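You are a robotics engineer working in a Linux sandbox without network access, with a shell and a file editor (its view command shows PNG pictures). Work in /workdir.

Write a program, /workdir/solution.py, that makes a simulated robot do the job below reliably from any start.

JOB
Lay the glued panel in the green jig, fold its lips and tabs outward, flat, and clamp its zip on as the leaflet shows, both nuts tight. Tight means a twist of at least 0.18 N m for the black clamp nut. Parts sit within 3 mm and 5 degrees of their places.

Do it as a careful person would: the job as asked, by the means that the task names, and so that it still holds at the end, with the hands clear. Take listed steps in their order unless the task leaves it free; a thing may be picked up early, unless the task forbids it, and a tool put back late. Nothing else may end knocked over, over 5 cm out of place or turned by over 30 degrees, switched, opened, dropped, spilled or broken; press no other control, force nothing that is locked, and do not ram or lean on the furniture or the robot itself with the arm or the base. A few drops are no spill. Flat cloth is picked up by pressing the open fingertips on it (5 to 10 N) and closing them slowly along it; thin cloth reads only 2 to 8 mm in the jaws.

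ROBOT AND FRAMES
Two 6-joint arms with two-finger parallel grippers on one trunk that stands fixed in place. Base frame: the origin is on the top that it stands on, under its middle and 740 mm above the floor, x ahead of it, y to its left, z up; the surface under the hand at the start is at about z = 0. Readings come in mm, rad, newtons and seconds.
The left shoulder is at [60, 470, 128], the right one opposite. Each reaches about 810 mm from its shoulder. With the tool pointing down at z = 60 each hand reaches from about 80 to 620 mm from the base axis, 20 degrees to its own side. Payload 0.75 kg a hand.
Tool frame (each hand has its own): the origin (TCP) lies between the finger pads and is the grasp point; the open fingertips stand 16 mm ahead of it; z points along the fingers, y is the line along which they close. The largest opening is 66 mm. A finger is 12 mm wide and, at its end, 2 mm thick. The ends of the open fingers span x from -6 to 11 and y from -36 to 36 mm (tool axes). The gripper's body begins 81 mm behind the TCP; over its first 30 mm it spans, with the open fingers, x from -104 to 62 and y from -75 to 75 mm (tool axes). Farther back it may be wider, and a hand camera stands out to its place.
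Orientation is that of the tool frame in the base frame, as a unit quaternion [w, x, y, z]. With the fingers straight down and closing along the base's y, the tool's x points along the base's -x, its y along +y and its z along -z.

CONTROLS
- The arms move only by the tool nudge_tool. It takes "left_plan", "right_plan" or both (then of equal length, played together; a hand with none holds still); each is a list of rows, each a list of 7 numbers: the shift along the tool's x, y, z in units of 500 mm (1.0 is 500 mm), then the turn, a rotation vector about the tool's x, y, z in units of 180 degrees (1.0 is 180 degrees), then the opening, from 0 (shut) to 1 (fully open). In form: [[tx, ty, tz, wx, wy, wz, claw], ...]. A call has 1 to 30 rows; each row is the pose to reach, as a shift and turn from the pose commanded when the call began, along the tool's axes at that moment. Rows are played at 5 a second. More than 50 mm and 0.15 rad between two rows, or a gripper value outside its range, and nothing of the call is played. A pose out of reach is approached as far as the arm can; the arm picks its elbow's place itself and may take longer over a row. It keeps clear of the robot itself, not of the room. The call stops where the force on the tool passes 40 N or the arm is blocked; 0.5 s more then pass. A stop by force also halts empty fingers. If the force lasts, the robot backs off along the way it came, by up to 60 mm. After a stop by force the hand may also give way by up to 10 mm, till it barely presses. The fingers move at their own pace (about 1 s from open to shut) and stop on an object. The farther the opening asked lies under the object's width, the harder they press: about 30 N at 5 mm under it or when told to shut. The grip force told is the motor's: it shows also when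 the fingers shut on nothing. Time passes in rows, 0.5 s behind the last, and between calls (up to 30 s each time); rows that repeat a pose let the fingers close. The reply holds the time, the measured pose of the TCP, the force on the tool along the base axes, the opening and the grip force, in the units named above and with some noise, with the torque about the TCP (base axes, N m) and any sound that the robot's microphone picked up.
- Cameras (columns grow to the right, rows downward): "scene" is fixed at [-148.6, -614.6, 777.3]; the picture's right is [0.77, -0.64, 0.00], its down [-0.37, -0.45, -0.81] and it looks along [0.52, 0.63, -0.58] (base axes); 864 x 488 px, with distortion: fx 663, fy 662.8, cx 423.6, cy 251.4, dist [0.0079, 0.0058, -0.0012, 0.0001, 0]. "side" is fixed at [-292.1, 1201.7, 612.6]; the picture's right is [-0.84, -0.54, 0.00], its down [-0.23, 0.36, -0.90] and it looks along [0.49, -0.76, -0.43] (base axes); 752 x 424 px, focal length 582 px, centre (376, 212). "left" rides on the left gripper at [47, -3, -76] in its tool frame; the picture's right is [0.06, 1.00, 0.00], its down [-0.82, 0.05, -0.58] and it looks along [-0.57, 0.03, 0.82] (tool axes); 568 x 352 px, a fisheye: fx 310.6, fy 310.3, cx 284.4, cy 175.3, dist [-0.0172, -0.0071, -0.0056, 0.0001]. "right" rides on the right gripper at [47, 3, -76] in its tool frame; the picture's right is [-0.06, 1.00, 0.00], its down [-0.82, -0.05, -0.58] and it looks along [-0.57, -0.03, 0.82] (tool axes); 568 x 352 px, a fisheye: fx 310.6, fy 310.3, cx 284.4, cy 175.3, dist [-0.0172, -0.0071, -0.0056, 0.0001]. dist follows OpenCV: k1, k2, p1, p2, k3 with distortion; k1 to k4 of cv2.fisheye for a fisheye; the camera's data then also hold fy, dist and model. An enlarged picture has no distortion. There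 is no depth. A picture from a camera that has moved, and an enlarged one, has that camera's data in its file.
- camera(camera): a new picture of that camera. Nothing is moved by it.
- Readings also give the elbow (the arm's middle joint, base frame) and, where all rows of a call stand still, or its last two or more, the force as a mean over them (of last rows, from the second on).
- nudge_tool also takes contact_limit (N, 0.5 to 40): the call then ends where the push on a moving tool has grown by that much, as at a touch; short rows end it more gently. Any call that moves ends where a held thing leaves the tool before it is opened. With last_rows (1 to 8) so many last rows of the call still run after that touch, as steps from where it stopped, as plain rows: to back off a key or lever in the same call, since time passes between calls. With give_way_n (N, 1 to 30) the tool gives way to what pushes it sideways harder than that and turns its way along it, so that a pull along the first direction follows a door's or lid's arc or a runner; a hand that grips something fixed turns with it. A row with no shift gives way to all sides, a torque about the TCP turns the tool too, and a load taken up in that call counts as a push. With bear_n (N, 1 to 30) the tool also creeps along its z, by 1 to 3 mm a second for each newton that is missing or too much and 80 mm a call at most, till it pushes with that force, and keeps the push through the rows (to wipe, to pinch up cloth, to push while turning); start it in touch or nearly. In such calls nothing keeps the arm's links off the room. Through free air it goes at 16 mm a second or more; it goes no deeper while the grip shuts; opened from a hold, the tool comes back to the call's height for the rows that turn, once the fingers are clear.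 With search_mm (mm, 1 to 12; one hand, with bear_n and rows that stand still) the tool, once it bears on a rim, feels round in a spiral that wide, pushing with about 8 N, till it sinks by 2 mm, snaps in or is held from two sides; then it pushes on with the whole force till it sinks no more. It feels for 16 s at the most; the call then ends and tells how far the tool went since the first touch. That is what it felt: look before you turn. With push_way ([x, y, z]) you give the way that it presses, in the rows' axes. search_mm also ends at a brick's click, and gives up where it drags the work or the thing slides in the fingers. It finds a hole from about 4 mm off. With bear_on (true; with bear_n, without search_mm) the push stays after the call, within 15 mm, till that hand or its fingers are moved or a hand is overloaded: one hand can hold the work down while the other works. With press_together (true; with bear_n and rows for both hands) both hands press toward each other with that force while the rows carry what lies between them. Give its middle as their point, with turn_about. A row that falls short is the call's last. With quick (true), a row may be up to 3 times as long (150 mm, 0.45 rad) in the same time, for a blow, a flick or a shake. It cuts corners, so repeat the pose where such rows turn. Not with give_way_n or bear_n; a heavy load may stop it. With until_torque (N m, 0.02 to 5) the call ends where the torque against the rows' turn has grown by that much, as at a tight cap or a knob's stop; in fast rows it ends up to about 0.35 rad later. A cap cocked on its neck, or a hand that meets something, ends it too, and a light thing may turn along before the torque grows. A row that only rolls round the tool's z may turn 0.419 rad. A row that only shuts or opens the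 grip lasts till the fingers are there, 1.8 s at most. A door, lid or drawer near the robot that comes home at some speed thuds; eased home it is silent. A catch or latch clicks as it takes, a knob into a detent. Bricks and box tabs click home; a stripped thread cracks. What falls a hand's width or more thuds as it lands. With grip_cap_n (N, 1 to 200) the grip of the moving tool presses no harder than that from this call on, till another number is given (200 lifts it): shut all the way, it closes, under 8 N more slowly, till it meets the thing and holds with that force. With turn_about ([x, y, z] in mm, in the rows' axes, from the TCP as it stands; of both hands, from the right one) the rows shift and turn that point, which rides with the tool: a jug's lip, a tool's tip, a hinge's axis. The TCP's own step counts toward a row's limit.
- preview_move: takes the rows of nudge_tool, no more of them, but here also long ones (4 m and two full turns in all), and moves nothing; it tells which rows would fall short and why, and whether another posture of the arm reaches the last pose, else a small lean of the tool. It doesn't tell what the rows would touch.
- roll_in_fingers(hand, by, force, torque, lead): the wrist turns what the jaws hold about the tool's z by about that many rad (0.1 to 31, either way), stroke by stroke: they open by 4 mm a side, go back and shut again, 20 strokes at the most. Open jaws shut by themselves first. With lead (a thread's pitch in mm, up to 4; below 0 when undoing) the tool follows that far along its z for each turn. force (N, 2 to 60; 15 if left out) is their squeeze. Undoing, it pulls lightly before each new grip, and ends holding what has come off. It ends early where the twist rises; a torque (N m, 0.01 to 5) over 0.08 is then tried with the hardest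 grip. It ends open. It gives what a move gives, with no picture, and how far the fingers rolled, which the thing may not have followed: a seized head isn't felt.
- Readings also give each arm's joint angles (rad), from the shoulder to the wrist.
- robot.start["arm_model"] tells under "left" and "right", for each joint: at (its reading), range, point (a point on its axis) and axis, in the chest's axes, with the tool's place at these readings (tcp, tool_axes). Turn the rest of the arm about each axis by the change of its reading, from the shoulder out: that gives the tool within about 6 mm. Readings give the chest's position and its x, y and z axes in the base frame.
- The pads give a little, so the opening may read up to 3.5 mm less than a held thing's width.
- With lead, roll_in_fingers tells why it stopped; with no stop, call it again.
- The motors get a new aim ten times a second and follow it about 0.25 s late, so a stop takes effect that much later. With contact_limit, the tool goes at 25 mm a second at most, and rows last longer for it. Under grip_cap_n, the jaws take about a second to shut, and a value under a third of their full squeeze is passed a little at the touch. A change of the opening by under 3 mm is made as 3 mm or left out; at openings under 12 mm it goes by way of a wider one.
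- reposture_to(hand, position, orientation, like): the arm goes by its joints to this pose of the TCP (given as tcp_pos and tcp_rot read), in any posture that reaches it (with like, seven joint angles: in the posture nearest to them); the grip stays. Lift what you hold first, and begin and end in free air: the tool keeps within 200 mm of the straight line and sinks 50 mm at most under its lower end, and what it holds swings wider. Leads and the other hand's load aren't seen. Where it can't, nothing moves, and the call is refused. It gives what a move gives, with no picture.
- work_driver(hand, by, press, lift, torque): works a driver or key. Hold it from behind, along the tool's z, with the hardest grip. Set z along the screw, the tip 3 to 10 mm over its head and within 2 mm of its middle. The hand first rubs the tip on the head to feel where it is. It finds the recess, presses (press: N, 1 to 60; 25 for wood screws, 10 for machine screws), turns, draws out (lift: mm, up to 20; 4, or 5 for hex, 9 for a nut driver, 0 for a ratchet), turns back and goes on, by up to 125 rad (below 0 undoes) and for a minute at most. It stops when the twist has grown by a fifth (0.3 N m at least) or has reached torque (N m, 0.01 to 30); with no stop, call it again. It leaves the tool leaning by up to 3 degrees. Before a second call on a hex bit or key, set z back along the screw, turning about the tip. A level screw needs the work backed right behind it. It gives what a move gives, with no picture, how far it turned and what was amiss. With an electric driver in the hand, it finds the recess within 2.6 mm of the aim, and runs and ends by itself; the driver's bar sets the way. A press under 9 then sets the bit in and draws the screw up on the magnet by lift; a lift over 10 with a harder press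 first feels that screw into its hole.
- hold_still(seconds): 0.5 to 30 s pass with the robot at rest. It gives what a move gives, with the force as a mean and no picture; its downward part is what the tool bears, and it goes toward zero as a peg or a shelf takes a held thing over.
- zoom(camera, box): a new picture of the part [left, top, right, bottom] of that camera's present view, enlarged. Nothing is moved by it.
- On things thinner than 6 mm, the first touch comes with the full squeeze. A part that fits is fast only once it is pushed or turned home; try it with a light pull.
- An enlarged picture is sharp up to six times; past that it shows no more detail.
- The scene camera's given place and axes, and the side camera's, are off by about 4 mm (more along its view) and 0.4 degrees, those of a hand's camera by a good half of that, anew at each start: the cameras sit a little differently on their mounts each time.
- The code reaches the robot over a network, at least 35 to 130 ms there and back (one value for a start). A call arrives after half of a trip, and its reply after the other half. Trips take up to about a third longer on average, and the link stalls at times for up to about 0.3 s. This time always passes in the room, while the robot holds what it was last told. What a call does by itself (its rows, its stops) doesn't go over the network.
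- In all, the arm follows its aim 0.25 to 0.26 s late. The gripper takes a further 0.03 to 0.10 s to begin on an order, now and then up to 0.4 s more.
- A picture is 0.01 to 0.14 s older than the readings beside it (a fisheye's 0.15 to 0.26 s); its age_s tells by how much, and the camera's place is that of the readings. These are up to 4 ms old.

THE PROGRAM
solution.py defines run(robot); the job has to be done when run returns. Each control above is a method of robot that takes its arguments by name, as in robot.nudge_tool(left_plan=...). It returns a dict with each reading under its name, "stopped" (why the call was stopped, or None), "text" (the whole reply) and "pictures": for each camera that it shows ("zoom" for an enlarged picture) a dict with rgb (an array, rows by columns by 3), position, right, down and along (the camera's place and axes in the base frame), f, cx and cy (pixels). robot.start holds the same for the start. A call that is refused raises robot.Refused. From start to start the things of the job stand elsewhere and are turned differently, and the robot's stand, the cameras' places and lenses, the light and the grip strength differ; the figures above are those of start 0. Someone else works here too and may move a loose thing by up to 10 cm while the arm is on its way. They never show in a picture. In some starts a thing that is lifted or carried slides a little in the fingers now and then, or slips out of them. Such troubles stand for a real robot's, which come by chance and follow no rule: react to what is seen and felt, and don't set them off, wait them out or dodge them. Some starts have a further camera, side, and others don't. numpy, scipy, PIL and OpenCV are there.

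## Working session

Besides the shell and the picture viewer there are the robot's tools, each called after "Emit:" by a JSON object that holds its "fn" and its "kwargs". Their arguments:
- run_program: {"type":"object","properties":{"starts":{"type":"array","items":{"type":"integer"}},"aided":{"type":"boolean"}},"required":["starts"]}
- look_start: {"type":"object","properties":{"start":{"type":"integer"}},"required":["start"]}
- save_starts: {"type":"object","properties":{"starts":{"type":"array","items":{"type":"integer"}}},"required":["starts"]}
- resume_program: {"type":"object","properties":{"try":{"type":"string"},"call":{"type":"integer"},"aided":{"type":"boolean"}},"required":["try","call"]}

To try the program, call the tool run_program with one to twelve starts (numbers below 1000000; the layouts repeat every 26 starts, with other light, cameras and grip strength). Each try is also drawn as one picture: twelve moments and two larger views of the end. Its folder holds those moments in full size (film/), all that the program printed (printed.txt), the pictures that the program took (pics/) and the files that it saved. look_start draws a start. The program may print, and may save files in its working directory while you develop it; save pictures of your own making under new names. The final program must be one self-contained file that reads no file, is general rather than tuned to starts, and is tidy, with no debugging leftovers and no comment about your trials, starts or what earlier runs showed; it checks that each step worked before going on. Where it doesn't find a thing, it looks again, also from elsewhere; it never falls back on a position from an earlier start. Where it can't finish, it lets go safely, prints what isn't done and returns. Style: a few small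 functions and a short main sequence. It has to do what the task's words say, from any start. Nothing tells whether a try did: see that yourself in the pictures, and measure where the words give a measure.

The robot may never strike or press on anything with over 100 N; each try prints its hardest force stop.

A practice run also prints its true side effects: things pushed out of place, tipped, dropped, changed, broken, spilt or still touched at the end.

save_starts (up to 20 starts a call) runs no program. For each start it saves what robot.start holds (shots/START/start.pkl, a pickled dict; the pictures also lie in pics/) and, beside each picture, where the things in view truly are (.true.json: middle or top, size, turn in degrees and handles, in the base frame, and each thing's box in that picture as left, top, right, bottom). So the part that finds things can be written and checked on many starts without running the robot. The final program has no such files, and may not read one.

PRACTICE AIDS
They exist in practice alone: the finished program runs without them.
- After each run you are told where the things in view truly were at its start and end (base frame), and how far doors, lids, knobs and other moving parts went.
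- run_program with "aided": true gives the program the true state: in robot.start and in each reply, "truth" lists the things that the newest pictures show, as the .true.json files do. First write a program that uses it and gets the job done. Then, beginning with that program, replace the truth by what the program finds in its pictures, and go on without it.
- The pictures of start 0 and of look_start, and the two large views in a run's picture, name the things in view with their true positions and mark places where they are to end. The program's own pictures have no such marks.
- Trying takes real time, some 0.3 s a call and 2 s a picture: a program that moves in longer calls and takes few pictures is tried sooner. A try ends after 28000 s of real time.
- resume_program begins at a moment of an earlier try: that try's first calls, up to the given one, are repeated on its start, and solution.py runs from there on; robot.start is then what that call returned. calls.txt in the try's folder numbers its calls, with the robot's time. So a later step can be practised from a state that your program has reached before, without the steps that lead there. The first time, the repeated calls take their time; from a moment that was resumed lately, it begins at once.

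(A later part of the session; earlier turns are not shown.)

Emit:
{"fn": "run_program", "kwargs": {"starts": [1012,1013,1014,1015,1016,1017,1018], "aided": false}}

```text
start 1012: the program ran to its end; ended at 736 s after 401 calls; force stops 0; side effects: none; picture: runs/087_start1012/film.png
truly, at the start (base frame, mm): glued purse panel middle [253.0, 467.0, 15.0], turned -94.0 degrees; black zip middle [380.0, -87.0, 17.0], turned -15.0 degrees; white stiffener frame middle [363.0, -151.0, 15.0], turned -15.0 degrees; red press pad middle [433.0, 174.0, 17.0], turned -93.0 degrees; press bar middle [497.0, 171.0, 18.0], turned -93.0 degrees; black clamp nut middle [511.0, 401.0, 8.0], turned 168.0 degrees; black clamp nut middle [564.0, 420.0, 8.0], turned 89.0 degrees; letter r type middle [388.0, -461.0, 20.0], turned 90.0 degrees; letter m type middle [442.0, -483.0, 20.0], turned -90.0 degrees; letter e type middle [388.0, -417.0, 20.0], turned -90.0 degrees; letter t type middle [442.0, -439.0, 20.0], turned -90.0 degrees; type board middle [415.0, -505.0, 5.0], turned -90.0 degrees; leaflet middle [609.0, -505.0, 133.0], turned -90.0 degrees; slotted plate middle [370.0, -315.0, 17.0], turned 0.0 degrees; plate rest middle [370.0, -315.0, 7.0], turned -90.0 degrees; upper window lip middle [290.0, 464.0, 19.0], turned to 68.0 degrees (shut 0.0, open 110.0)
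truly, at the end (base frame, mm): glued purse panel middle [305.0, 164.0, 21.0], turned -90.0 degrees; black zip middle [336.0, 166.0, 25.0], turned -90.0 degrees; white stiffener frame middle [336.0, 166.0, 24.0], turned -90.0 degrees; red press pad middle [336.0, 164.0, 28.0], turned -90.0 degrees; press bar middle [335.0, 165.0, 36.0], turned -90.0 degrees; black clamp nut middle [335.0, 30.0, 47.0], turned 77.0 degrees; black clamp nut middle [335.0, 300.0, 47.0], turned -107.0 degrees; panel rest middle [253.0, 467.0, 7.0], turned -94.0 degrees; letter r type middle [388.0, -461.0, 20.0], turned 90.0 degrees; letter e type middle [388.0, -417.0, 20.0], turned -90.0 degrees; type board middle [415.0, -505.0, 5.0], turned -90.0 degrees; letter m type middle [442.0, -483.0, 20.0], turned -90.0 degrees; letter t type middle [442.0, -439.0, 20.0], turned -90.0 degrees; slotted plate middle [370.0, -315.0, 17.0], turned 0.0 degrees; plate rest middle [370.0, -315.0, 7.0], turned -90.0 degrees; leaflet middle [609.0, -505.0, 133.0], turned -90.0 degrees
truly, parts that move: upper window lip turns from 0 (shut) to 110 (open) degrees: 68 at the start, -0 to 68 on the way, -0 at the end; lower window lip turns from 0 (shut) to 110 (open) degrees: 68 at the start, -0 to 68 on the way, -0 at the end; second end tab turns from 0 (shut) to 110 (open) degrees: 68 at the start, -0 to 68 on the way, -0 at the end; first end tab turns from 0 (shut) to 110 (open) degrees: 68 at the start, -0 to 68 on the way, -0 at the end
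The zip is clamped and both nuts are tight.

start 1013: the program ran to its end; ended at 707 s after 398 calls; force stops 0; side effects: none; picture: runs/087_start1013/film.png
truly, at the start (base frame, mm): glued purse panel middle [313.0, 466.0, 15.0], turned -87.0 degrees; black zip middle [277.0, -52.0, 17.0], turned 15.0 degrees; white stiffener frame middle [294.0, -116.0, 15.0], turned 15.0 degrees; red press pad middle [426.0, 180.0, 17.0], turned -89.0 degrees; press bar middle [490.0, 181.0, 18.0], turned -89.0 degrees; black clamp nut middle [568.0, 437.0, 8.0], turned -151.0 degrees; black clamp nut middle [490.0, 482.0, 8.0], turned -9.0 degrees; letter r type middle [388.0, -461.0, 20.0], turned 90.0 degrees; letter m type middle [442.0, -483.0, 20.0], turned -90.0 degrees; letter e type middle [388.0, -417.0, 20.0], turned -90.0 degrees; letter t type middle [442.0, -439.0, 20.0], turned -90.0 degrees; type board middle [415.0, -505.0, 5.0], turned -90.0 degrees; leaflet middle [609.0, -505.0, 133.0], turned -90.0 degrees; slotted plate middle [370.0, -315.0, 17.0], turned 0.0 degrees; plate rest middle [370.0, -315.0, 7.0], turned -90.0 degrees; lower window lip middle [337.0, 467.0, 19.0], turned to 68.0 degrees (shut 0.0, open 110.0)
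truly, at the end (base frame, mm): glued purse panel middle [304.0, 165.0, 21.0], turned -90.0 degrees; black zip middle [336.0, 164.0, 25.0], turned -90.0 degrees; white stiffener frame middle [337.0, 165.0, 24.0], turned -90.0 degrees; red press pad middle [336.0, 164.0, 28.0], turned -90.0 degrees; press bar middle [336.0, 165.0, 36.0], turned -90.0 degrees; black clamp nut middle [335.0, 300.0, 47.0], turned 13.0 degrees; black clamp nut middle [335.0, 30.0, 47.0], turned 144.0 degrees; panel rest middle [313.0, 466.0, 7.0], turned -87.0 degrees; letter r type middle [388.0, -461.0, 20.0], turned 90.0 degrees; letter e type middle [388.0, -417.0, 20.0], turned -90.0 degrees; type board middle [415.0, -505.0, 5.0], turned -90.0 degrees; letter m type middle [442.0, -483.0, 20.0], turned -90.0 degrees; letter t type middle [442.0, -439.0, 20.0], turned -90.0 degrees; slotted plate middle [370.0, -315.0, 17.0], turned 0.0 degrees; plate rest middle [370.0, -315.0, 7.0], turned -90.0 degrees; leaflet middle [609.0, -505.0, 133.0], turned -90.0 degrees
truly, parts that move: lower window lip turns from 0 (shut) to 110 (open) degrees: 68 at the start, -0 to 68 on the way, -0 at the end; upper window lip turns from 0 (shut) to 110 (open) degrees: 68 at the start, -0 to 68 on the way, -0 at the end; second end tab turns from 0 (shut) to 110 (open) degrees: 68 at the start, -0 to 68 on the way, -0 at the end; first end tab turns from 0 (shut) to 110 (open) degrees: 68 at the start, -0 to 68 on the way, -0 at the end
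The zip is clamped and both nuts are tight.

start 1014: the program ran to its end; ended at 721 s after 410 calls; force stops 0; side effects: none; picture: runs/087_start1014/film.png
truly, at the start (base frame, mm): glued purse panel middle [341.0, 488.0, 15.0], turned -89.0 degrees; black zip middle [383.0, -82.0, 17.0], turned -19.0 degrees; white stiffener frame middle [362.0, -144.0, 15.0], turned -19.0 degrees; red press pad middle [438.0, 169.0, 17.0], turned -92.0 degrees; press bar middle [502.0, 168.0, 18.0], turned -92.0 degrees; black clamp nut middle [187.0, 311.0, 8.0], turned 86.0 degrees; black clamp nut middle [575.0, 447.0, 8.0], turned 150.0 degrees; letter r type middle [388.0, -461.0, 20.0], turned 90.0 degrees; letter m type middle [442.0, -483.0, 20.0], turned -90.0 degrees; letter e type middle [388.0, -417.0, 20.0], turned -90.0 degrees; letter t type middle [442.0, -439.0, 20.0], turned -90.0 degrees; type board middle [415.0, -505.0, 5.0], turned -90.0 degrees; leaflet middle [609.0, -505.0, 133.0], turned -90.0 degrees; slotted plate middle [370.0, -315.0, 17.0], turned 0.0 degrees; plate rest middle [370.0, -315.0, 7.0], turned -90.0 degrees; upper window lip middle [378.0, 489.0, 19.0], turned to 68.0 degrees (shut 0.0, open 110.0)
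truly, at the end (base frame, mm): glued purse panel middle [305.0, 164.0, 21.0], turned -90.0 degrees; black zip middle [336.0, 166.0, 25.0], turned -90.0 degrees; white stiffener frame middle [336.0, 166.0, 24.0], turned -90.0 degrees; red press pad middle [335.0, 164.0, 28.0], turned -90.0 degrees; press bar middle [335.0, 165.0, 36.0], turned -90.0 degrees; black clamp nut middle [335.0, 30.0, 47.0], turned -18.0 degrees; black clamp nut middle [336.0, 300.0, 47.0], turned -38.0 degrees; panel rest middle [341.0, 488.0, 7.0], turned -89.0 degrees; letter r type middle [388.0, -461.0, 20.0], turned 90.0 degrees; letter e type middle [388.0, -417.0, 20.0], turned -90.0 degrees; type board middle [415.0, -505.0, 5.0], turned -90.0 degrees; letter m type middle [442.0, -483.0, 20.0], turned -90.0 degrees; letter t type middle [442.0, -439.0, 20.0], turned -90.0 degrees; slotted plate middle [370.0, -315.0, 17.0], turned 0.0 degrees; plate rest middle [370.0, -315.0, 7.0], turned -90.0 degrees; leaflet middle [609.0, -505.0, 133.0], turned -90.0 degrees
truly, parts that move: upper window lip turns from 0 (shut) to 110 (open) degrees: 68 at the start, -0 to 68 on the way, -0 at the end; lower window lip turns from 0 (shut) to 110 (open) degrees: 68 at the start, -0 to 68 on the way, -0 at the end; second end tab turns from 0 (shut) to 110 (open) degrees: 68 at the start, -0 to 68 on the way, -0 at the end; first end tab turns from 0 (shut) to 110 (open) degrees: 68 at the start, -0 to 68 on the way, -0 at the end
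The zip is clamped and both nuts are tight.

start 1015: the program ran to its end; ended at 771 s after 447 calls; force stops 0; side effects: none; picture: runs/087_start1015/film.png
truly, at the start (base frame, mm): glued purse panel middle [335.0, 416.0, 15.0], turned -88.0 degrees; black zip middle [317.0, -147.0, 17.0], turned 34.0 degrees; white stiffener frame middle [354.0, -202.0, 15.0], turned 34.0 degrees; red press pad middle [439.0, 149.0, 17.0], turned -91.0 degrees; press bar middle [503.0, 148.0, 18.0], turned -91.0 degrees; black clamp nut middle [133.0, 341.0, 8.0], turned 90.0 degrees; black clamp nut middle [582.0, 374.0, 8.0], turned -56.0 degrees; zip rest middle [335.0, -174.0, 7.0], turned -56.0 degrees; upper window lip middle [372.0, 417.0, 19.0], turned to 68.0 degrees (shut 0.0, open 110.0); lower window lip middle [359.0, 417.0, 19.0], turned to 68.0 degrees (shut 0.0, open 110.0); second end tab middle [368.0, 331.0, 18.0], turned to 68.0 degrees (shut 0.0, open 110.0); panel rest middle [335.0, 416.0, 7.0], turned -88.0 degrees; first end tab middle [362.0, 503.0, 18.0], turned to 68.0 degrees (shut 0.0, open 110.0); bar rest middle [471.0, 148.0, 7.0], turned -91.0 degrees; leaflet middle [634.0, 115.0, 133.0], turned -90.0 degrees; slotted plate middle [370.0, -365.0, 17.0], turned 0.0 degrees
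truly, at the end (base frame, mm): glued purse panel middle [306.0, 115.0, 21.0], turned -90.0 degrees; black zip middle [335.0, 116.0, 25.0], turned -90.0 degrees; white stiffener frame middle [336.0, 115.0, 24.0], turned -90.0 degrees; red press pad middle [336.0, 115.0, 28.0], turned -90.0 degrees; press bar middle [336.0, 115.0, 36.0], turned -90.0 degrees; black clamp nut middle [336.0, -20.0, 47.0], turned -143.0 degrees; letter e type middle [388.0, -467.0, 20.0], turned -90.0 degrees; letter r type middle [388.0, -511.0, 20.0], turned 90.0 degrees; panel rest middle [335.0, 416.0, 7.0], turned -88.0 degrees; slotted plate middle [370.0, -365.0, 17.0], turned 0.0 degrees; plate rest middle [370.0, -365.0, 7.0], turned -90.0 degrees; letter t type middle [442.0, -489.0, 20.0], turned -90.0 degrees; letter m type middle [442.0, -533.0, 20.0], turned -90.0 degrees; type board middle [415.0, -555.0, 5.0], turned -90.0 degrees; leaflet middle [609.0, -555.0, 133.0], turned -90.0 degrees; zip rest middle [335.0, -174.0, 7.0], turned -56.0 degrees
truly, parts that move: upper window lip turns from 0 (shut) to 110 (open) degrees: 68 at the start, -0 to 68 on the way, -0 at the end; lower window lip turns from 0 (shut) to 110 (open) degrees: 68 at the start, -0 to 68 on the way, -0 at the end; second end tab turns from 0 (shut) to 110 (open) degrees: 68 at the start, -0 to 68 on the way, -0 at the end; first end tab turns from 0 (shut) to 110 (open) degrees: 68 at the start, -0 to 68 on the way, -0 at the end
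The zip is clamped and both nuts are tight.

start 1016: the program ran to its end; ended at 834 s after 468 calls; force stops 0; side effects: none; picture: runs/087_start1016/film.png
truly, at the start (base frame, mm): glued purse panel middle [298.0, 412.0, 15.0], turned -76.0 degrees; black zip middle [300.0, -128.0, 17.0], turned -7.0 degrees; white stiffener frame middle [292.0, -193.0, 15.0], turned -7.0 degrees; red press pad middle [438.0, 115.0, 17.0], turned -90.0 degrees; press bar middle [502.0, 115.0, 18.0], turned -90.0 degrees; black clamp nut middle [482.0, 475.0, 8.0], turned 19.0 degrees; black clamp nut middle [471.0, 389.0, 8.0], turned 16.0 degrees; zip rest middle [296.0, -161.0, 7.0], turned -97.0 degrees; bar rest middle [470.0, 115.0, 7.0], turned -90.0 degrees; lower window lip middle [321.0, 418.0, 19.0], turned to 68.0 degrees (shut 0.0, open 110.0); upper window lip middle [333.0, 421.0, 19.0], turned to 68.0 degrees (shut 0.0, open 110.0); panel rest middle [298.0, 412.0, 7.0], turned -76.0 degrees; leaflet middle [633.0, 70.0, 133.0], turned -90.0 degrees; first end tab middle [306.0, 503.0, 18.0], turned to 68.0 degrees (shut 0.0, open 110.0); slotted plate middle [370.0, -365.0, 17.0], turned 0.0 degrees; plate rest middle [370.0, -365.0, 7.0], turned -90.0 degrees
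truly, at the end (base frame, mm): glued purse panel middle [305.0, 115.0, 21.0], turned -90.0 degrees; black zip middle [335.0, 115.0, 25.0], turned -90.0 degrees; white stiffener frame middle [337.0, 114.0, 24.0], turned -90.0 degrees; red press pad middle [336.0, 114.0, 28.0], turned -90.0 degrees; press bar middle [336.0, 114.0, 36.0], turned -90.0 degrees; black clamp nut middle [336.0, -20.0, 47.0], turned -148.0 degrees; black clamp nut middle [335.0, 250.0, 47.0], turned 144.0 degrees; panel rest middle [298.0, 412.0, 7.0], turned -76.0 degrees; letter e type middle [388.0, -467.0, 20.0], turned -90.0 degrees; letter r type middle [388.0, -511.0, 20.0], turned 90.0 degrees; slotted plate middle [370.0, -365.0, 17.0], turned 0.0 degrees; letter t type middle [442.0, -489.0, 20.0], turned -90.0 degrees; plate rest middle [370.0, -365.0, 7.0], turned -90.0 degrees; letter m type middle [442.0, -533.0, 20.0], turned -90.0 degrees; type board middle [415.0, -555.0, 5.0], turned -90.0 degrees; leaflet middle [609.0, -555.0, 133.0], turned -90.0 degrees
truly, parts that move: lower window lip turns from 0 (shut) to 110 (open) degrees: 68 at the start, -0 to 68 on the way, -0 at the end; upper window lip turns from 0 (shut) to 110 (open) degrees: 68 at the start, -0 to 68 on the way, -0 at the end; first end tab turns from 0 (shut) to 110 (open) degrees: 68 at the start, -0 to 68 on the way, -0 at the end; second end tab turns from 0 (shut) to 110 (open) degrees: 68 at the start, -0 to 68 on the way, -0 at the end
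Trying again: the right hand was stopped: stopped in row 6 (right hand): the held thing left the tool; the commanded pose is now the measured one
The zip is clamped and both nuts are tight.

start 1017: the program ran to its end; ended at 825 s after 457 calls; force stops 0; side effects: none; picture: runs/087_start1017/film.png
truly, at the start (base frame, mm): glued purse panel middle [320.0, 402.0, 15.0], turned -91.0 degrees; black zip middle [223.0, -78.0, 17.0], turned -23.0 degrees; white stiffener frame middle [197.0, -139.0, 15.0], turned -23.0 degrees; red press pad middle [428.0, 98.0, 17.0], turned -91.0 degrees; press bar middle [492.0, 97.0, 18.0], turned -91.0 degrees; black clamp nut middle [426.0, 416.0, 8.0], turned 67.0 degrees; black clamp nut middle [444.0, 296.0, 8.0], turned 142.0 degrees; zip rest middle [210.0, -108.0, 7.0], turned -113.0 degrees; lower window lip middle [344.0, 401.0, 19.0], turned to 68.0 degrees (shut 0.0, open 110.0); upper window lip middle [357.0, 401.0, 19.0], turned to 68.0 degrees (shut 0.0, open 110.0); panel rest middle [320.0, 402.0, 7.0], turned -91.0 degrees; bar rest middle [460.0, 98.0, 7.0], turned -91.0 degrees; first end tab middle [351.0, 487.0, 18.0], turned to 68.0 degrees (shut 0.0, open 110.0); leaflet middle [634.0, 149.0, 133.0], turned -88.0 degrees; slotted plate middle [370.0, -365.0, 17.0], turned 0.0 degrees; plate rest middle [370.0, -365.0, 7.0], turned -90.0 degrees
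truly, at the end (base frame, mm): glued purse panel middle [304.0, 116.0, 21.0], turned -90.0 degrees; black zip middle [336.0, 114.0, 25.0], turned -90.0 degrees; white stiffener frame middle [336.0, 114.0, 24.0], turned -90.0 degrees; red press pad middle [336.0, 114.0, 28.0], turned -90.0 degrees; press bar middle [336.0, 114.0, 36.0], turned -90.0 degrees; black clamp nut middle [335.0, 250.0, 47.0], turned -43.0 degrees; black clamp nut middle [335.0, -20.0, 47.0], turned 39.0 degrees; letter e type middle [388.0, -467.0, 20.0], turned -90.0 degrees; letter r type middle [388.0, -511.0, 20.0], turned 90.0 degrees; panel rest middle [320.0, 402.0, 7.0], turned -91.0 degrees; slotted plate middle [370.0, -365.0, 17.0], turned 0.0 degrees; plate rest middle [370.0, -365.0, 7.0], turned -90.0 degrees; letter t type middle [442.0, -489.0, 20.0], turned -90.0 degrees; letter m type middle [442.0, -533.0, 20.0], turned -90.0 degrees; type board middle [415.0, -555.0, 5.0], turned -90.0 degrees; leaflet middle [609.0, -555.0, 133.0], turned -90.0 degrees
truly, parts that move: lower window lip turns from 0 (shut) to 110 (open) degrees: 68 at the start, -0 to 68 on the way, -0 at the end; upper window lip turns from 0 (shut) to 110 (open) degrees: 68 at the start, -0 to 68 on the way, -0 at the end; first end tab turns from 0 (shut) to 110 (open) degrees: 68 at the start, -0 to 68 on the way, -0 at the end; second end tab turns from 0 (shut) to 110 (open) degrees: 68 at the start, -0 to 68 on the way, -0 at the end
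The zip is clamped and both nuts are tight.

start 1018: the program ran to its end; ended at 996 s after 560 calls; force stops 0; side effects: none; picture: runs/087_start1018/film.png
truly, at the start (base frame, mm): glued purse panel middle [232.0, 416.0, 15.0], turned -99.0 degrees; black zip middle [355.0, -118.0, 17.0], turned -20.0 degrees; white stiffener frame middle [332.0, -179.0, 15.0], turned -20.0 degrees; red press pad middle [438.0, 115.0, 17.0], turned -90.0 degrees; press bar middle [502.0, 115.0, 18.0], turned -90.0 degrees; black clamp nut middle [439.0, 270.0, 8.0], turned 130.0 degrees; black clamp nut middle [502.0, 337.0, 8.0], turned -74.0 degrees; letter e type middle [388.0, -467.0, 20.0], turned -90.0 degrees; letter r type middle [388.0, -511.0, 20.0], turned 90.0 degrees; letter t type middle [442.0, -489.0, 20.0], turned -90.0 degrees; letter m type middle [442.0, -533.0, 20.0], turned -90.0 degrees; slotted plate middle [370.0, -365.0, 17.0], turned 0.0 degrees; type board middle [415.0, -555.0, 5.0], turned -90.0 degrees; plate rest middle [370.0, -365.0, 7.0], turned -90.0 degrees; leaflet middle [609.0, -555.0, 133.0], turned -90.0 degrees; upper window lip middle [269.0, 410.0, 19.0], turned to 68.0 degrees (shut 0.0, open 110.0)
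truly, at the end (base frame, mm): glued purse panel middle [306.0, 114.0, 21.0], turned -90.0 degrees; black zip middle [336.0, 114.0, 25.0], turned -90.0 degrees; white stiffener frame middle [336.0, 116.0, 24.0], turned -90.0 degrees; red press pad middle [335.0, 114.0, 28.0], turned -90.0 degrees; press bar middle [335.0, 115.0, 36.0], turned -90.0 degrees; black clamp nut middle [336.0, -20.0, 47.0], turned 159.0 degrees; black clamp nut middle [336.0, 250.0, 47.0], turned -13.0 degrees; letter e type middle [388.0, -467.0, 20.0], turned -90.0 degrees; panel rest middle [233.0, 416.0, 7.0], turned -99.0 degrees; letter r type middle [388.0, -511.0, 20.0], turned 90.0 degrees; slotted plate middle [370.0, -365.0, 17.0], turned 0.0 degrees; plate rest middle [370.0, -365.0, 7.0], turned -90.0 degrees; letter t type middle [442.0, -489.0, 20.0], turned -90.0 degrees; letter m type middle [442.0, -533.0, 20.0], turned -90.0 degrees; type board middle [415.0, -555.0, 5.0], turned -90.0 degrees; leaflet middle [609.0, -555.0, 133.0], turned -90.0 degrees
truly, parts that move: upper window lip turns from 0 (shut) to 110 (open) degrees: 68 at the start, -0 to 68 on the way, -0 at the end; lower window lip turns from 0 (shut) to 110 (open) degrees: 68 at the start, -0 to 68 on the way, -0 at the end; first end tab turns from 0 (shut) to 110 (open) degrees: 68 at the start, -0 to 68 on the way, -0 at the end; second end tab turns from 0 (shut) to 110 (open) degrees: 68 at the start, -0 to 68 on the way, -0 at the end
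Trying again: the left hand was stopped: stopped in row 4 (left hand): the held thing left the tool; the commanded pose is now the measured one
Trying again: the left hand was stopped: stopped in row 4 (left hand): the held thing left the tool; the commanded pose is now the measured one
Trying again: the left hand was stopped: stopped in row 4 (left hand): the held thing left the tool; the commanded pose is now the measured one
Trying again: the left hand was stopped: stopped in row 4 (left hand): the held thing left the tool; the commanded pose is now the measured one
Trying again: the left hand was stopped: stopped in row 4 (left hand): the held thing left the tool; the commanded pose is now the measured one
Trying again: the panel can't be made out in the fingers
The zip is clamped and both nuts are tight.
```

Emit:
{"fn": "run_program", "kwargs": {"starts": [1019,1020,1021,1022,1023,1024,1025], "aided": false}}

```text
start 1019: the program ran to its end; ended at 767 s after 427 calls; force stops 0; side effects: none; picture: runs/088_start1019/film.png
truly, at the start (base frame, mm): glued purse panel middle [342.0, 429.0, 15.0], turned -94.0 degrees; black zip middle [313.0, -144.0, 17.0], turned 21.0 degrees; white stiffener frame middle [336.0, -205.0, 15.0], turned 21.0 degrees; red press pad middle [438.0, 115.0, 17.0], turned -90.0 degrees; press bar middle [502.0, 115.0, 18.0], turned -90.0 degrees; black clamp nut middle [460.0, 392.0, 8.0], turned -108.0 degrees; black clamp nut middle [464.0, 472.0, 8.0], turned 59.0 degrees; letter e type middle [388.0, -467.0, 20.0], turned -90.0 degrees; letter r type middle [388.0, -511.0, 20.0], turned 90.0 degrees; letter t type middle [442.0, -489.0, 20.0], turned -90.0 degrees; letter m type middle [442.0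, -533.0, 20.0], turned -90.0 degrees; slotted plate middle [370.0, -365.0, 17.0], turned 0.0 degrees; type board middle [415.0, -555.0, 5.0], turned -90.0 degrees; plate rest middle [370.0, -365.0, 7.0], turned -90.0 degrees; leaflet middle [609.0, -555.0, 133.0], turned -90.0 degrees; lower window lip middle [366.0, 428.0, 19.0], turned to 68.0 degrees (shut 0.0, open 110.0)
truly, at the end (base frame, mm): glued purse panel middle [306.0, 115.0, 21.0], turned -90.0 degrees; black zip middle [335.0, 115.0, 25.0], turned -90.0 degrees; white stiffener frame middle [335.0, 114.0, 24.0], turned 90.0 degrees; red press pad middle [335.0, 114.0, 28.0], turned -90.0 degrees; press bar middle [336.0, 115.0, 36.0], turned -90.0 degrees; black clamp nut middle [335.0, -20.0, 47.0], turned 111.0 degrees; black clamp nut middle [335.0, 250.0, 47.0], turned -4.0 degrees; letter e type middle [388.0, -467.0, 20.0], turned -90.0 degrees; panel rest middle [342.0, 429.0, 7.0], turned -94.0 degrees; letter r type middle [388.0, -511.0, 20.0], turned 90.0 degrees; slotted plate middle [370.0, -365.0, 17.0], turned 0.0 degrees; plate rest middle [370.0, -365.0, 7.0], turned -90.0 degrees; letter t type middle [442.0, -489.0, 20.0], turned -90.0 degrees; letter m type middle [442.0, -533.0, 20.0], turned -90.0 degrees; type board middle [415.0, -555.0, 5.0], turned -90.0 degrees; leaflet middle [609.0, -555.0, 133.0], turned -90.0 degrees
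truly, parts that move: lower window lip turns from 0 (shut) to 110 (open) degrees: 68 at the start, -0 to 68 on the way, -0 at the end; upper window lip turns from 0 (shut) to 110 (open) degrees: 68 at the start, -0 to 68 on the way, -0 at the end; second end tab turns from 0 (shut) to 110 (open) degrees: 68 at the start, -0 to 68 on the way, -0 at the end; first end tab turns from 0 (shut) to 110 (open) degrees: 68 at the start, -0 to 68 on the way, -0 at the end
The zip is clamped and both nuts are tight.

start 1020: the program ran to its end; ended at 775 s after 429 calls; force stops 0; side effects: none; picture: runs/088_start1020/film.png
truly, at the start (base frame, mm): glued purse panel middle [276.0, 423.0, 15.0], turned -104.0 degrees; black zip middle [324.0, -134.0, 17.0], turned 25.0 degrees; white stiffener frame middle [351.0, -194.0, 15.0], turned 25.0 degrees; red press pad middle [438.0, 115.0, 17.0], turned -90.0 degrees; press bar middle [502.0, 115.0, 18.0], turned -90.0 degrees; black clamp nut middle [444.0, 322.0, 8.0], turned -79.0 degrees; black clamp nut middle [447.0, 408.0, 8.0], turned 74.0 degrees; zip rest middle [337.0, -164.0, 7.0], turned -65.0 degrees; upper window lip middle [312.0, 414.0, 19.0], turned to 68.0 degrees (shut 0.0, open 110.0); lower window lip middle [299.0, 417.0, 19.0], turned to 68.0 degrees (shut 0.0, open 110.0); second end tab middle [285.0, 332.0, 18.0], turned to 68.0 degrees (shut 0.0, open 110.0); first end tab middle [325.0, 499.0, 18.0], turned to 68.0 degrees (shut 0.0, open 110.0); panel rest middle [276.0, 423.0, 7.0], turned -104.0 degrees; bar rest middle [470.0, 115.0, 7.0], turned -90.0 degrees; leaflet middle [638.0, 123.0, 133.0], turned -91.0 degrees; slotted plate middle [370.0, -365.0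, 17.0], turned 0.0 degrees
truly, at the end (base frame, mm): glued purse panel middle [305.0, 115.0, 21.0], turned -90.0 degrees; black zip middle [335.0, 114.0, 25.0], turned -90.0 degrees; white stiffener frame middle [334.0, 115.0, 24.0], turned 90.0 degrees; red press pad middle [336.0, 114.0, 28.0], turned -90.0 degrees; press bar middle [335.0, 116.0, 36.0], turned -90.0 degrees; black clamp nut middle [336.0, -20.0, 47.0], turned -114.0 degrees; black clamp nut middle [336.0, 250.0, 47.0], turned -34.0 degrees; letter e type middle [388.0, -467.0, 20.0], turned -90.0 degrees; panel rest middle [276.0, 423.0, 7.0], turned -104.0 degrees; letter r type middle [388.0, -511.0, 20.0], turned 90.0 degrees; slotted plate middle [370.0, -365.0, 17.0], turned 0.0 degrees; letter t type middle [442.0, -489.0, 20.0], turned -90.0 degrees; plate rest middle [370.0, -365.0, 7.0], turned -90.0 degrees; letter m type middle [442.0, -533.0, 20.0], turned -90.0 degrees; type board middle [415.0, -555.0, 5.0], turned -90.0 degrees; leaflet middle [609.0, -555.0, 133.0], turned -90.0 degrees
truly, parts that move: upper window lip turns from 0 (shut) to 110 (open) degrees: 68 at the start, -0 to 68 on the way, -0 at the end; lower window lip turns from 0 (shut) to 110 (open) degrees: 68 at the start, -0 to 68 on the way, -0 at the end; second end tab turns from 0 (shut) to 110 (open) degrees: 68 at the start, -0 to 68 on the way, -0 at the end; first end tab turns from 0 (shut) to 110 (open) degrees: 68 at the start, -0 to 68 on the way, -0 at the end
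Trying again: the nut is no longer where it was
The zip is clamped and both nuts are tight.

start 1021: the program ran to its end; ended at 730 s after 409 calls; force stops 0; side effects: none; picture: runs/088_start1021/film.png
truly, at the start (base frame, mm): glued purse panel middle [244.0, 433.0, 15.0], turned -91.0 degrees; black zip middle [224.0, -87.0, 17.0], turned -9.0 degrees; white stiffener frame middle [214.0, -152.0, 15.0], turned -9.0 degrees; red press pad middle [438.0, 115.0, 17.0], turned -90.0 degrees; press bar middle [502.0, 115.0, 18.0], turned -90.0 degrees; black clamp nut middle [433.0, 462.0, 8.0], turned 174.0 degrees; black clamp nut middle [416.0, 315.0, 8.0], turned -116.0 degrees; letter e type middle [388.0, -467.0, 20.0], turned -90.0 degrees; letter r type middle [388.0, -511.0, 20.0], turned 90.0 degrees; letter t type middle [442.0, -489.0, 20.0], turned -90.0 degrees; letter m type middle [442.0, -533.0, 20.0], turned -90.0 degrees; slotted plate middle [370.0, -365.0, 17.0], turned 0.0 degrees; type board middle [415.0, -555.0, 5.0], turned -90.0 degrees; plate rest middle [370.0, -365.0, 7.0], turned -90.0 degrees; leaflet middle [609.0, -555.0, 133.0], turned -90.0 degrees; upper window lip middle [281.0, 432.0, 19.0], turned to 68.0 degrees (shut 0.0, open 110.0)
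truly, at the end (base frame, mm): glued purse panel middle [306.0, 115.0, 21.0], turned -90.0 degrees; black zip middle [335.0, 116.0, 25.0], turned -90.0 degrees; white stiffener frame middle [334.0, 114.0, 24.0], turned -90.0 degrees; red press pad middle [336.0, 114.0, 28.0], turned -90.0 degrees; press bar middle [336.0, 114.0, 36.0], turned -90.0 degrees; black clamp nut middle [335.0, 250.0, 47.0], turned 105.0 degrees; black clamp nut middle [335.0, -20.0, 47.0], turned -56.0 degrees; panel rest middle [244.0, 433.0, 7.0], turned -91.0 degrees; letter e type middle [388.0, -467.0, 20.0], turned -90.0 degrees; letter r type middle [388.0, -511.0, 20.0], turned 90.0 degrees; slotted plate middle [370.0, -365.0, 17.0], turned 0.0 degrees; letter t type middle [442.0, -489.0, 20.0], turned -90.0 degrees; plate rest middle [370.0, -365.0, 7.0], turned -90.0 degrees; letter m type middle [442.0, -533.0, 20.0], turned -90.0 degrees; type board middle [415.0, -555.0, 5.0], turned -90.0 degrees; leaflet middle [609.0, -555.0, 133.0], turned -90.0 degrees
truly, parts that move: upper window lip turns from 0 (shut) to 110 (open) degrees: 68 at the start, -0 to 68 on the way, -0 at the end; lower window lip turns from 0 (shut) to 110 (open) degrees: 68 at the start, -0 to 68 on the way, -0 at the end; second end tab turns from 0 (shut) to 110 (open) degrees: 68 at the start, -0 to 68 on the way, -0 at the end; first end tab turns from 0 (shut) to 110 (open) degrees: 68 at the start, -0 to 68 on the way, -0 at the end
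The zip is clamped and both nuts are tight.

start 1022: the program ran to its end; ended at 798 s after 424 calls; force stops 0; side effects: none; picture: runs/088_start1022/film.png
truly, at the start (base frame, mm): glued purse panel middle [287.0, 515.0, 15.0], turned -101.0 degrees; black zip middle [397.0, -34.0, 17.0], turned -19.0 degrees; white stiffener frame middle [375.0, -96.0, 15.0], turned -19.0 degrees; red press pad middle [438.0, 215.0, 17.0], turned -90.0 degrees; press bar middle [502.0, 215.0, 18.0], turned -90.0 degrees; black clamp nut middle [479.0, 526.0, 8.0], turned 110.0 degrees; black clamp nut middle [248.0, 236.0, 8.0], turned -157.0 degrees; letter m type middle [442.0, -433.0, 20.0], turned -90.0 degrees; letter r type middle [388.0, -411.0, 20.0], turned 90.0 degrees; type board middle [415.0, -455.0, 5.0], turned -90.0 degrees; letter t type middle [442.0, -389.0, 20.0], turned -90.0 degrees; letter e type middle [388.0, -367.0, 20.0], turned -90.0 degrees; leaflet middle [609.0, -455.0, 133.0], turned -90.0 degrees; slotted plate middle [370.0, -265.0, 17.0], turned 0.0 degrees; upper window lip middle [324.0, 508.0, 19.0], turned to 68.0 degrees (shut 0.0, open 110.0); lower window lip middle [311.0, 511.0, 19.0], turned to 68.0 degrees (shut 0.0, open 110.0)
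truly, at the end (base frame, mm): glued purse panel middle [305.0, 214.0, 21.0], turned -90.0 degrees; black zip middle [335.0, 216.0, 25.0], turned -90.0 degrees; white stiffener frame middle [335.0, 215.0, 24.0], turned -90.0 degrees; red press pad middle [336.0, 214.0, 28.0], turned -90.0 degrees; press bar middle [336.0, 214.0, 36.0], turned -90.0 degrees; black clamp nut middle [335.0, 350.0, 47.0], turned -43.0 degrees; black clamp nut middle [336.0, 80.0, 47.0], turned -179.0 degrees; panel rest middle [287.0, 515.0, 7.0], turned -101.0 degrees; letter r type middle [388.0, -411.0, 20.0], turned 90.0 degrees; letter e type middle [388.0, -367.0, 20.0], turned -90.0 degrees; type board middle [415.0, -455.0, 5.0], turned -90.0 degrees; letter m type middle [442.0, -433.0, 20.0], turned -90.0 degrees; letter t type middle [442.0, -389.0, 20.0], turned -90.0 degrees; slotted plate middle [370.0, -265.0, 17.0], turned 0.0 degrees; plate rest middle [370.0, -265.0, 7.0], turned -90.0 degrees; lower window lip middle [327.0, 214.0, 22.0], turned to -0.0 degrees (shut 0.0, open 110.0)
truly, parts that move: upper window lip turns from 0 (shut) to 110 (open) degrees: 68 at the start, -0 to 68 on the way, -0 at the end; lower window lip turns from 0 (shut) to 110 (open) degrees: 68 at the start, -0 to 68 on the way, -0 at the end; second end tab turns from 0 (shut) to 110 (open) degrees: 68 at the start, -0 to 68 on the way, -0 at the end; first end tab turns from 0 (shut) to 110 (open) degrees: 68 at the start, -0 to 68 on the way, -0 at the end
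Trying again: the left hand was stopped: stopped in row 8 (left hand): the held thing left the tool; the commanded pose is now the measured one
The zip is clamped and both nuts are tight.

start 1023: the program ran to its end; ended at 757 s after 430 calls; force stops 0; side effects: none; picture: runs/088_start1023/film.png
truly, at the start (base frame, mm): glued purse panel middle [311.0, 412.0, 15.0], turned -90.0 degrees; black zip middle [287.0, -105.0, 17.0], turned -15.0 degrees; white stiffener frame middle [270.0, -169.0, 15.0], turned -15.0 degrees; red press pad middle [430.0, 105.0, 17.0], turned -92.0 degrees; press bar middle [494.0, 103.0, 18.0], turned -92.0 degrees; black clamp nut middle [470.0, 441.0, 8.0], turned -74.0 degrees; black clamp nut middle [102.0, 273.0, 8.0], turned 130.0 degrees; letter e type middle [388.0, -467.0, 20.0], turned -90.0 degrees; letter r type middle [388.0, -511.0, 20.0], turned 90.0 degrees; letter t type middle [442.0, -489.0, 20.0], turned -90.0 degrees; letter m type middle [442.0, -533.0, 20.0], turned -90.0 degrees; slotted plate middle [370.0, -365.0, 17.0], turned 0.0 degrees; type board middle [415.0, -555.0, 5.0], turned -90.0 degrees; plate rest middle [370.0, -365.0, 7.0], turned -90.0 degrees; leaflet middle [609.0, -555.0, 133.0], turned -90.0 degrees; lower window lip middle [335.0, 413.0, 19.0], turned to 68.0 degrees (shut 0.0, open 110.0)
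truly, at the end (base frame, mm): glued purse panel middle [305.0, 114.0, 21.0], turned -90.0 degrees; black zip middle [336.0, 114.0, 25.0], turned -90.0 degrees; white stiffener frame middle [336.0, 115.0, 24.0], turned -90.0 degrees; red press pad middle [335.0, 115.0, 28.0], turned -90.0 degrees; press bar middle [336.0, 114.0, 36.0], turned -90.0 degrees; black clamp nut middle [335.0, 250.0, 47.0], turned 105.0 degrees; black clamp nut middle [335.0, -20.0, 47.0], turned 158.0 degrees; panel rest middle [311.0, 412.0, 7.0], turned -90.0 degrees; letter e type middle [388.0, -467.0, 20.0], turned -90.0 degrees; letter r type middle [388.0, -511.0, 20.0], turned 90.0 degrees; slotted plate middle [370.0, -365.0, 17.0], turned 0.0 degrees; plate rest middle [370.0, -365.0, 7.0], turned -90.0 degrees; letter t type middle [442.0, -489.0, 20.0], turned -90.0 degrees; letter m type middle [442.0, -533.0, 20.0], turned -90.0 degrees; type board middle [415.0, -555.0, 5.0], turned -90.0 degrees; leaflet middle [609.0, -555.0, 133.0], turned -90.0 degrees
truly, parts that move: lower window lip turns from 0 (shut) to 110 (open) degrees: 68 at the start, -0 to 68 on the way, -0 at the end; upper window lip turns from 0 (shut) to 110 (open) degrees: 68 at the start, -0 to 68 on the way, -0 at the end; second end tab turns from 0 (shut) to 110 (open) degrees: 68 at the start, -0 to 68 on the way, -0 at the end; first end tab turns from 0 (shut) to 110 (open) degrees: 68 at the start, -0 to 68 on the way, -0 at the end
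Trying again: the nut is no longer where it was
The zip is clamped and both nuts are tight.

start 1024: the program ran to its end; ended at 729 s after 419 calls; force stops 0; side effects: none; picture: runs/088_start1024/film.png
truly, at the start (base frame, mm): glued purse panel middle [299.0, 475.0, 15.0], turned -82.0 degrees; black zip middle [196.0, -60.0, 17.0], turned -9.0 degrees; white stiffener frame middle [185.0, -125.0, 15.0], turned -9.0 degrees; red press pad middle [376.0, 145.0, 17.0], turned -90.0 degrees; press bar middle [440.0, 145.0, 18.0], turned -90.0 degrees; black clamp nut middle [177.0, 357.0, 8.0], turned 15.0 degrees; black clamp nut middle [497.0, 444.0, 8.0], turned 108.0 degrees; letter m type middle [392.0, -483.0, 20.0], turned -90.0 degrees; letter t type middle [392.0, -439.0, 20.0], turned -90.0 degrees; letter r type middle [338.0, -461.0, 20.0], turned 90.0 degrees; leaflet middle [559.0, -505.0, 133.0], turned -90.0 degrees; letter e type middle [338.0, -417.0, 20.0], turned -90.0 degrees; type board middle [365.0, -505.0, 5.0], turned -90.0 degrees; slotted plate middle [320.0, -315.0, 17.0], turned 0.0 degrees; plate rest middle [320.0, -315.0, 7.0], turned -90.0 degrees; lower window lip middle [322.0, 479.0, 19.0], turned to 68.0 degrees (shut 0.0, open 110.0)
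truly, at the end (base frame, mm): glued purse panel middle [256.0, 165.0, 21.0], turned -90.0 degrees; black zip middle [285.0, 165.0, 25.0], turned -90.0 degrees; white stiffener frame middle [285.0, 165.0, 24.0], turned -90.0 degrees; red press pad middle [286.0, 164.0, 28.0], turned -90.0 degrees; press bar middle [286.0, 164.0, 36.0], turned -90.0 degrees; black clamp nut middle [285.0, 300.0, 47.0], turned -20.0 degrees; black clamp nut middle [285.0, 30.0, 47.0], turned -152.0 degrees; letter r type middle [338.0, -461.0, 20.0], turned 90.0 degrees; panel rest middle [299.0, 475.0, 7.0], turned -82.0 degrees; letter e type middle [338.0, -417.0, 20.0], turned -90.0 degrees; letter m type middle [392.0, -483.0, 20.0], turned -90.0 degrees; letter t type middle [392.0, -439.0, 20.0], turned -90.0 degrees; type board middle [365.0, -505.0, 5.0], turned -90.0 degrees; slotted plate middle [320.0, -315.0, 17.0], turned 0.0 degrees; plate rest middle [320.0, -315.0, 7.0], turned -90.0 degrees; leaflet middle [559.0, -505.0, 133.0], turned -90.0 degrees
truly, parts that move: lower window lip turns from 0 (shut) to 110 (open) degrees: 68 at the start, -0 to 68 on the way, -0 at the end; upper window lip turns from 0 (shut) to 110 (open) degrees: 68 at the start, -0 to 68 on the way, -0 at the end; second end tab turns from 0 (shut) to 110 (open) degrees: 68 at the start, -0 to 68 on the way, -0 at the end; first end tab turns from 0 (shut) to 110 (open) degrees: 68 at the start, -0 to 68 on the way, -0 at the end
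The zip is clamped and both nuts are tight.

start 1025: the program ran to its end; ended at 782 s after 432 calls; force stops 0; side effects: none; picture: runs/088_start1025/film.png
truly, at the start (base frame, mm): glued purse panel middle [269.0, 401.0, 15.0], turned -95.0 degrees; black zip middle [369.0, -98.0, 17.0], turned -1.0 degrees; white stiffener frame middle [367.0, -164.0, 15.0], turned -1.0 degrees; red press pad middle [432.0, 113.0, 17.0], turned -86.0 degrees; press bar middle [495.0, 117.0, 18.0], turned -86.0 degrees; black clamp nut middle [383.0, 353.0, 8.0], turned -92.0 degrees; black clamp nut middle [433.0, 264.0, 8.0], turned -112.0 degrees; letter e type middle [388.0, -467.0, 20.0], turned -90.0 degrees; letter r type middle [388.0, -511.0, 20.0], turned 90.0 degrees; letter t type middle [442.0, -489.0, 20.0], turned -90.0 degrees; letter m type middle [442.0, -533.0, 20.0], turned -90.0 degrees; slotted plate middle [370.0, -365.0, 17.0], turned 0.0 degrees; type board middle [415.0, -555.0, 5.0], turned -90.0 degrees; plate rest middle [370.0, -365.0, 7.0], turned -90.0 degrees; leaflet middle [609.0, -555.0, 133.0], turned -90.0 degrees; upper window lip middle [306.0, 399.0, 19.0], turned to 68.0 degrees (shut 0.0, open 110.0)
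truly, at the end (base frame, mm): glued purse panel middle [305.0, 114.0, 21.0], turned -90.0 degrees; black zip middle [335.0, 115.0, 25.0], turned -90.0 degrees; white stiffener frame middle [334.0, 116.0, 24.0], turned 90.0 degrees; red press pad middle [336.0, 114.0, 28.0], turned -90.0 degrees; press bar middle [336.0, 116.0, 36.0], turned -90.0 degrees; black clamp nut middle [335.0, 250.0, 47.0], turned -164.0 degrees; black clamp nut middle [335.0, -20.0, 47.0], turned -171.0 degrees; letter e type middle [388.0, -467.0, 20.0], turned -90.0 degrees; letter r type middle [388.0, -511.0, 20.0], turned 90.0 degrees; panel rest middle [269.0, 401.0, 7.0], turned -95.0 degrees; slotted plate middle [370.0, -365.0, 17.0], turned 0.0 degrees; letter t type middle [442.0, -489.0, 20.0], turned -90.0 degrees; plate rest middle [370.0, -365.0, 7.0], turned -90.0 degrees; letter m type middle [442.0, -533.0, 20.0], turned -90.0 degrees; type board middle [415.0, -555.0, 5.0], turned -90.0 degrees; leaflet middle [609.0, -555.0, 133.0], turned -90.0 degrees
truly, parts that move: upper window lip turns from 0 (shut) to 110 (open) degrees: 68 at the start, -0 to 68 on the way, -0 at the end; lower window lip turns from 0 (shut) to 110 (open) degrees: 68 at the start, -0 to 68 on the way, -0 at the end; second end tab turns from 0 (shut) to 110 (open) degrees: 68 at the start, -0 to 68 on the way, -0 at the end; first end tab turns from 0 (shut) to 110 (open) degrees: 68 at the start, -0 to 68 on the way, -0 at the end
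The zip is clamped and both nuts are tight.
```

```bash
cd /workdir; ls runs/086_start1000; tail -22 runs/086_start1000/calls.txt | cut -c1-260
```

```text
calls.txt
film
film.png
pics
printed.txt
solution.py
428 727.5 s nudge_tool
429 729.0 s nudge_tool
430 732.7 s nudge_tool
431 734.5 s nudge_tool
432 737.6 s nudge_tool
433 739.2 s nudge_tool
434 742.5 s nudge_tool
435 743.9 s nudge_tool
436 747.1 s nudge_tool
437 748.7 s nudge_tool
438 750.2 s nudge_tool
439 751.0 s nudge_tool
440 751.7 s nudge_tool
441 752.5 s nudge_tool
442 753.3 s nudge_tool
443 754.1 s nudge_tool
444 754.8 s nudge_tool
445 755.6 s nudge_tool
446 756.3 s nudge_tool
447 758.1 s nudge_tool
448 760.0 s nudge_tool
449 764.2 s nudge_tool
```

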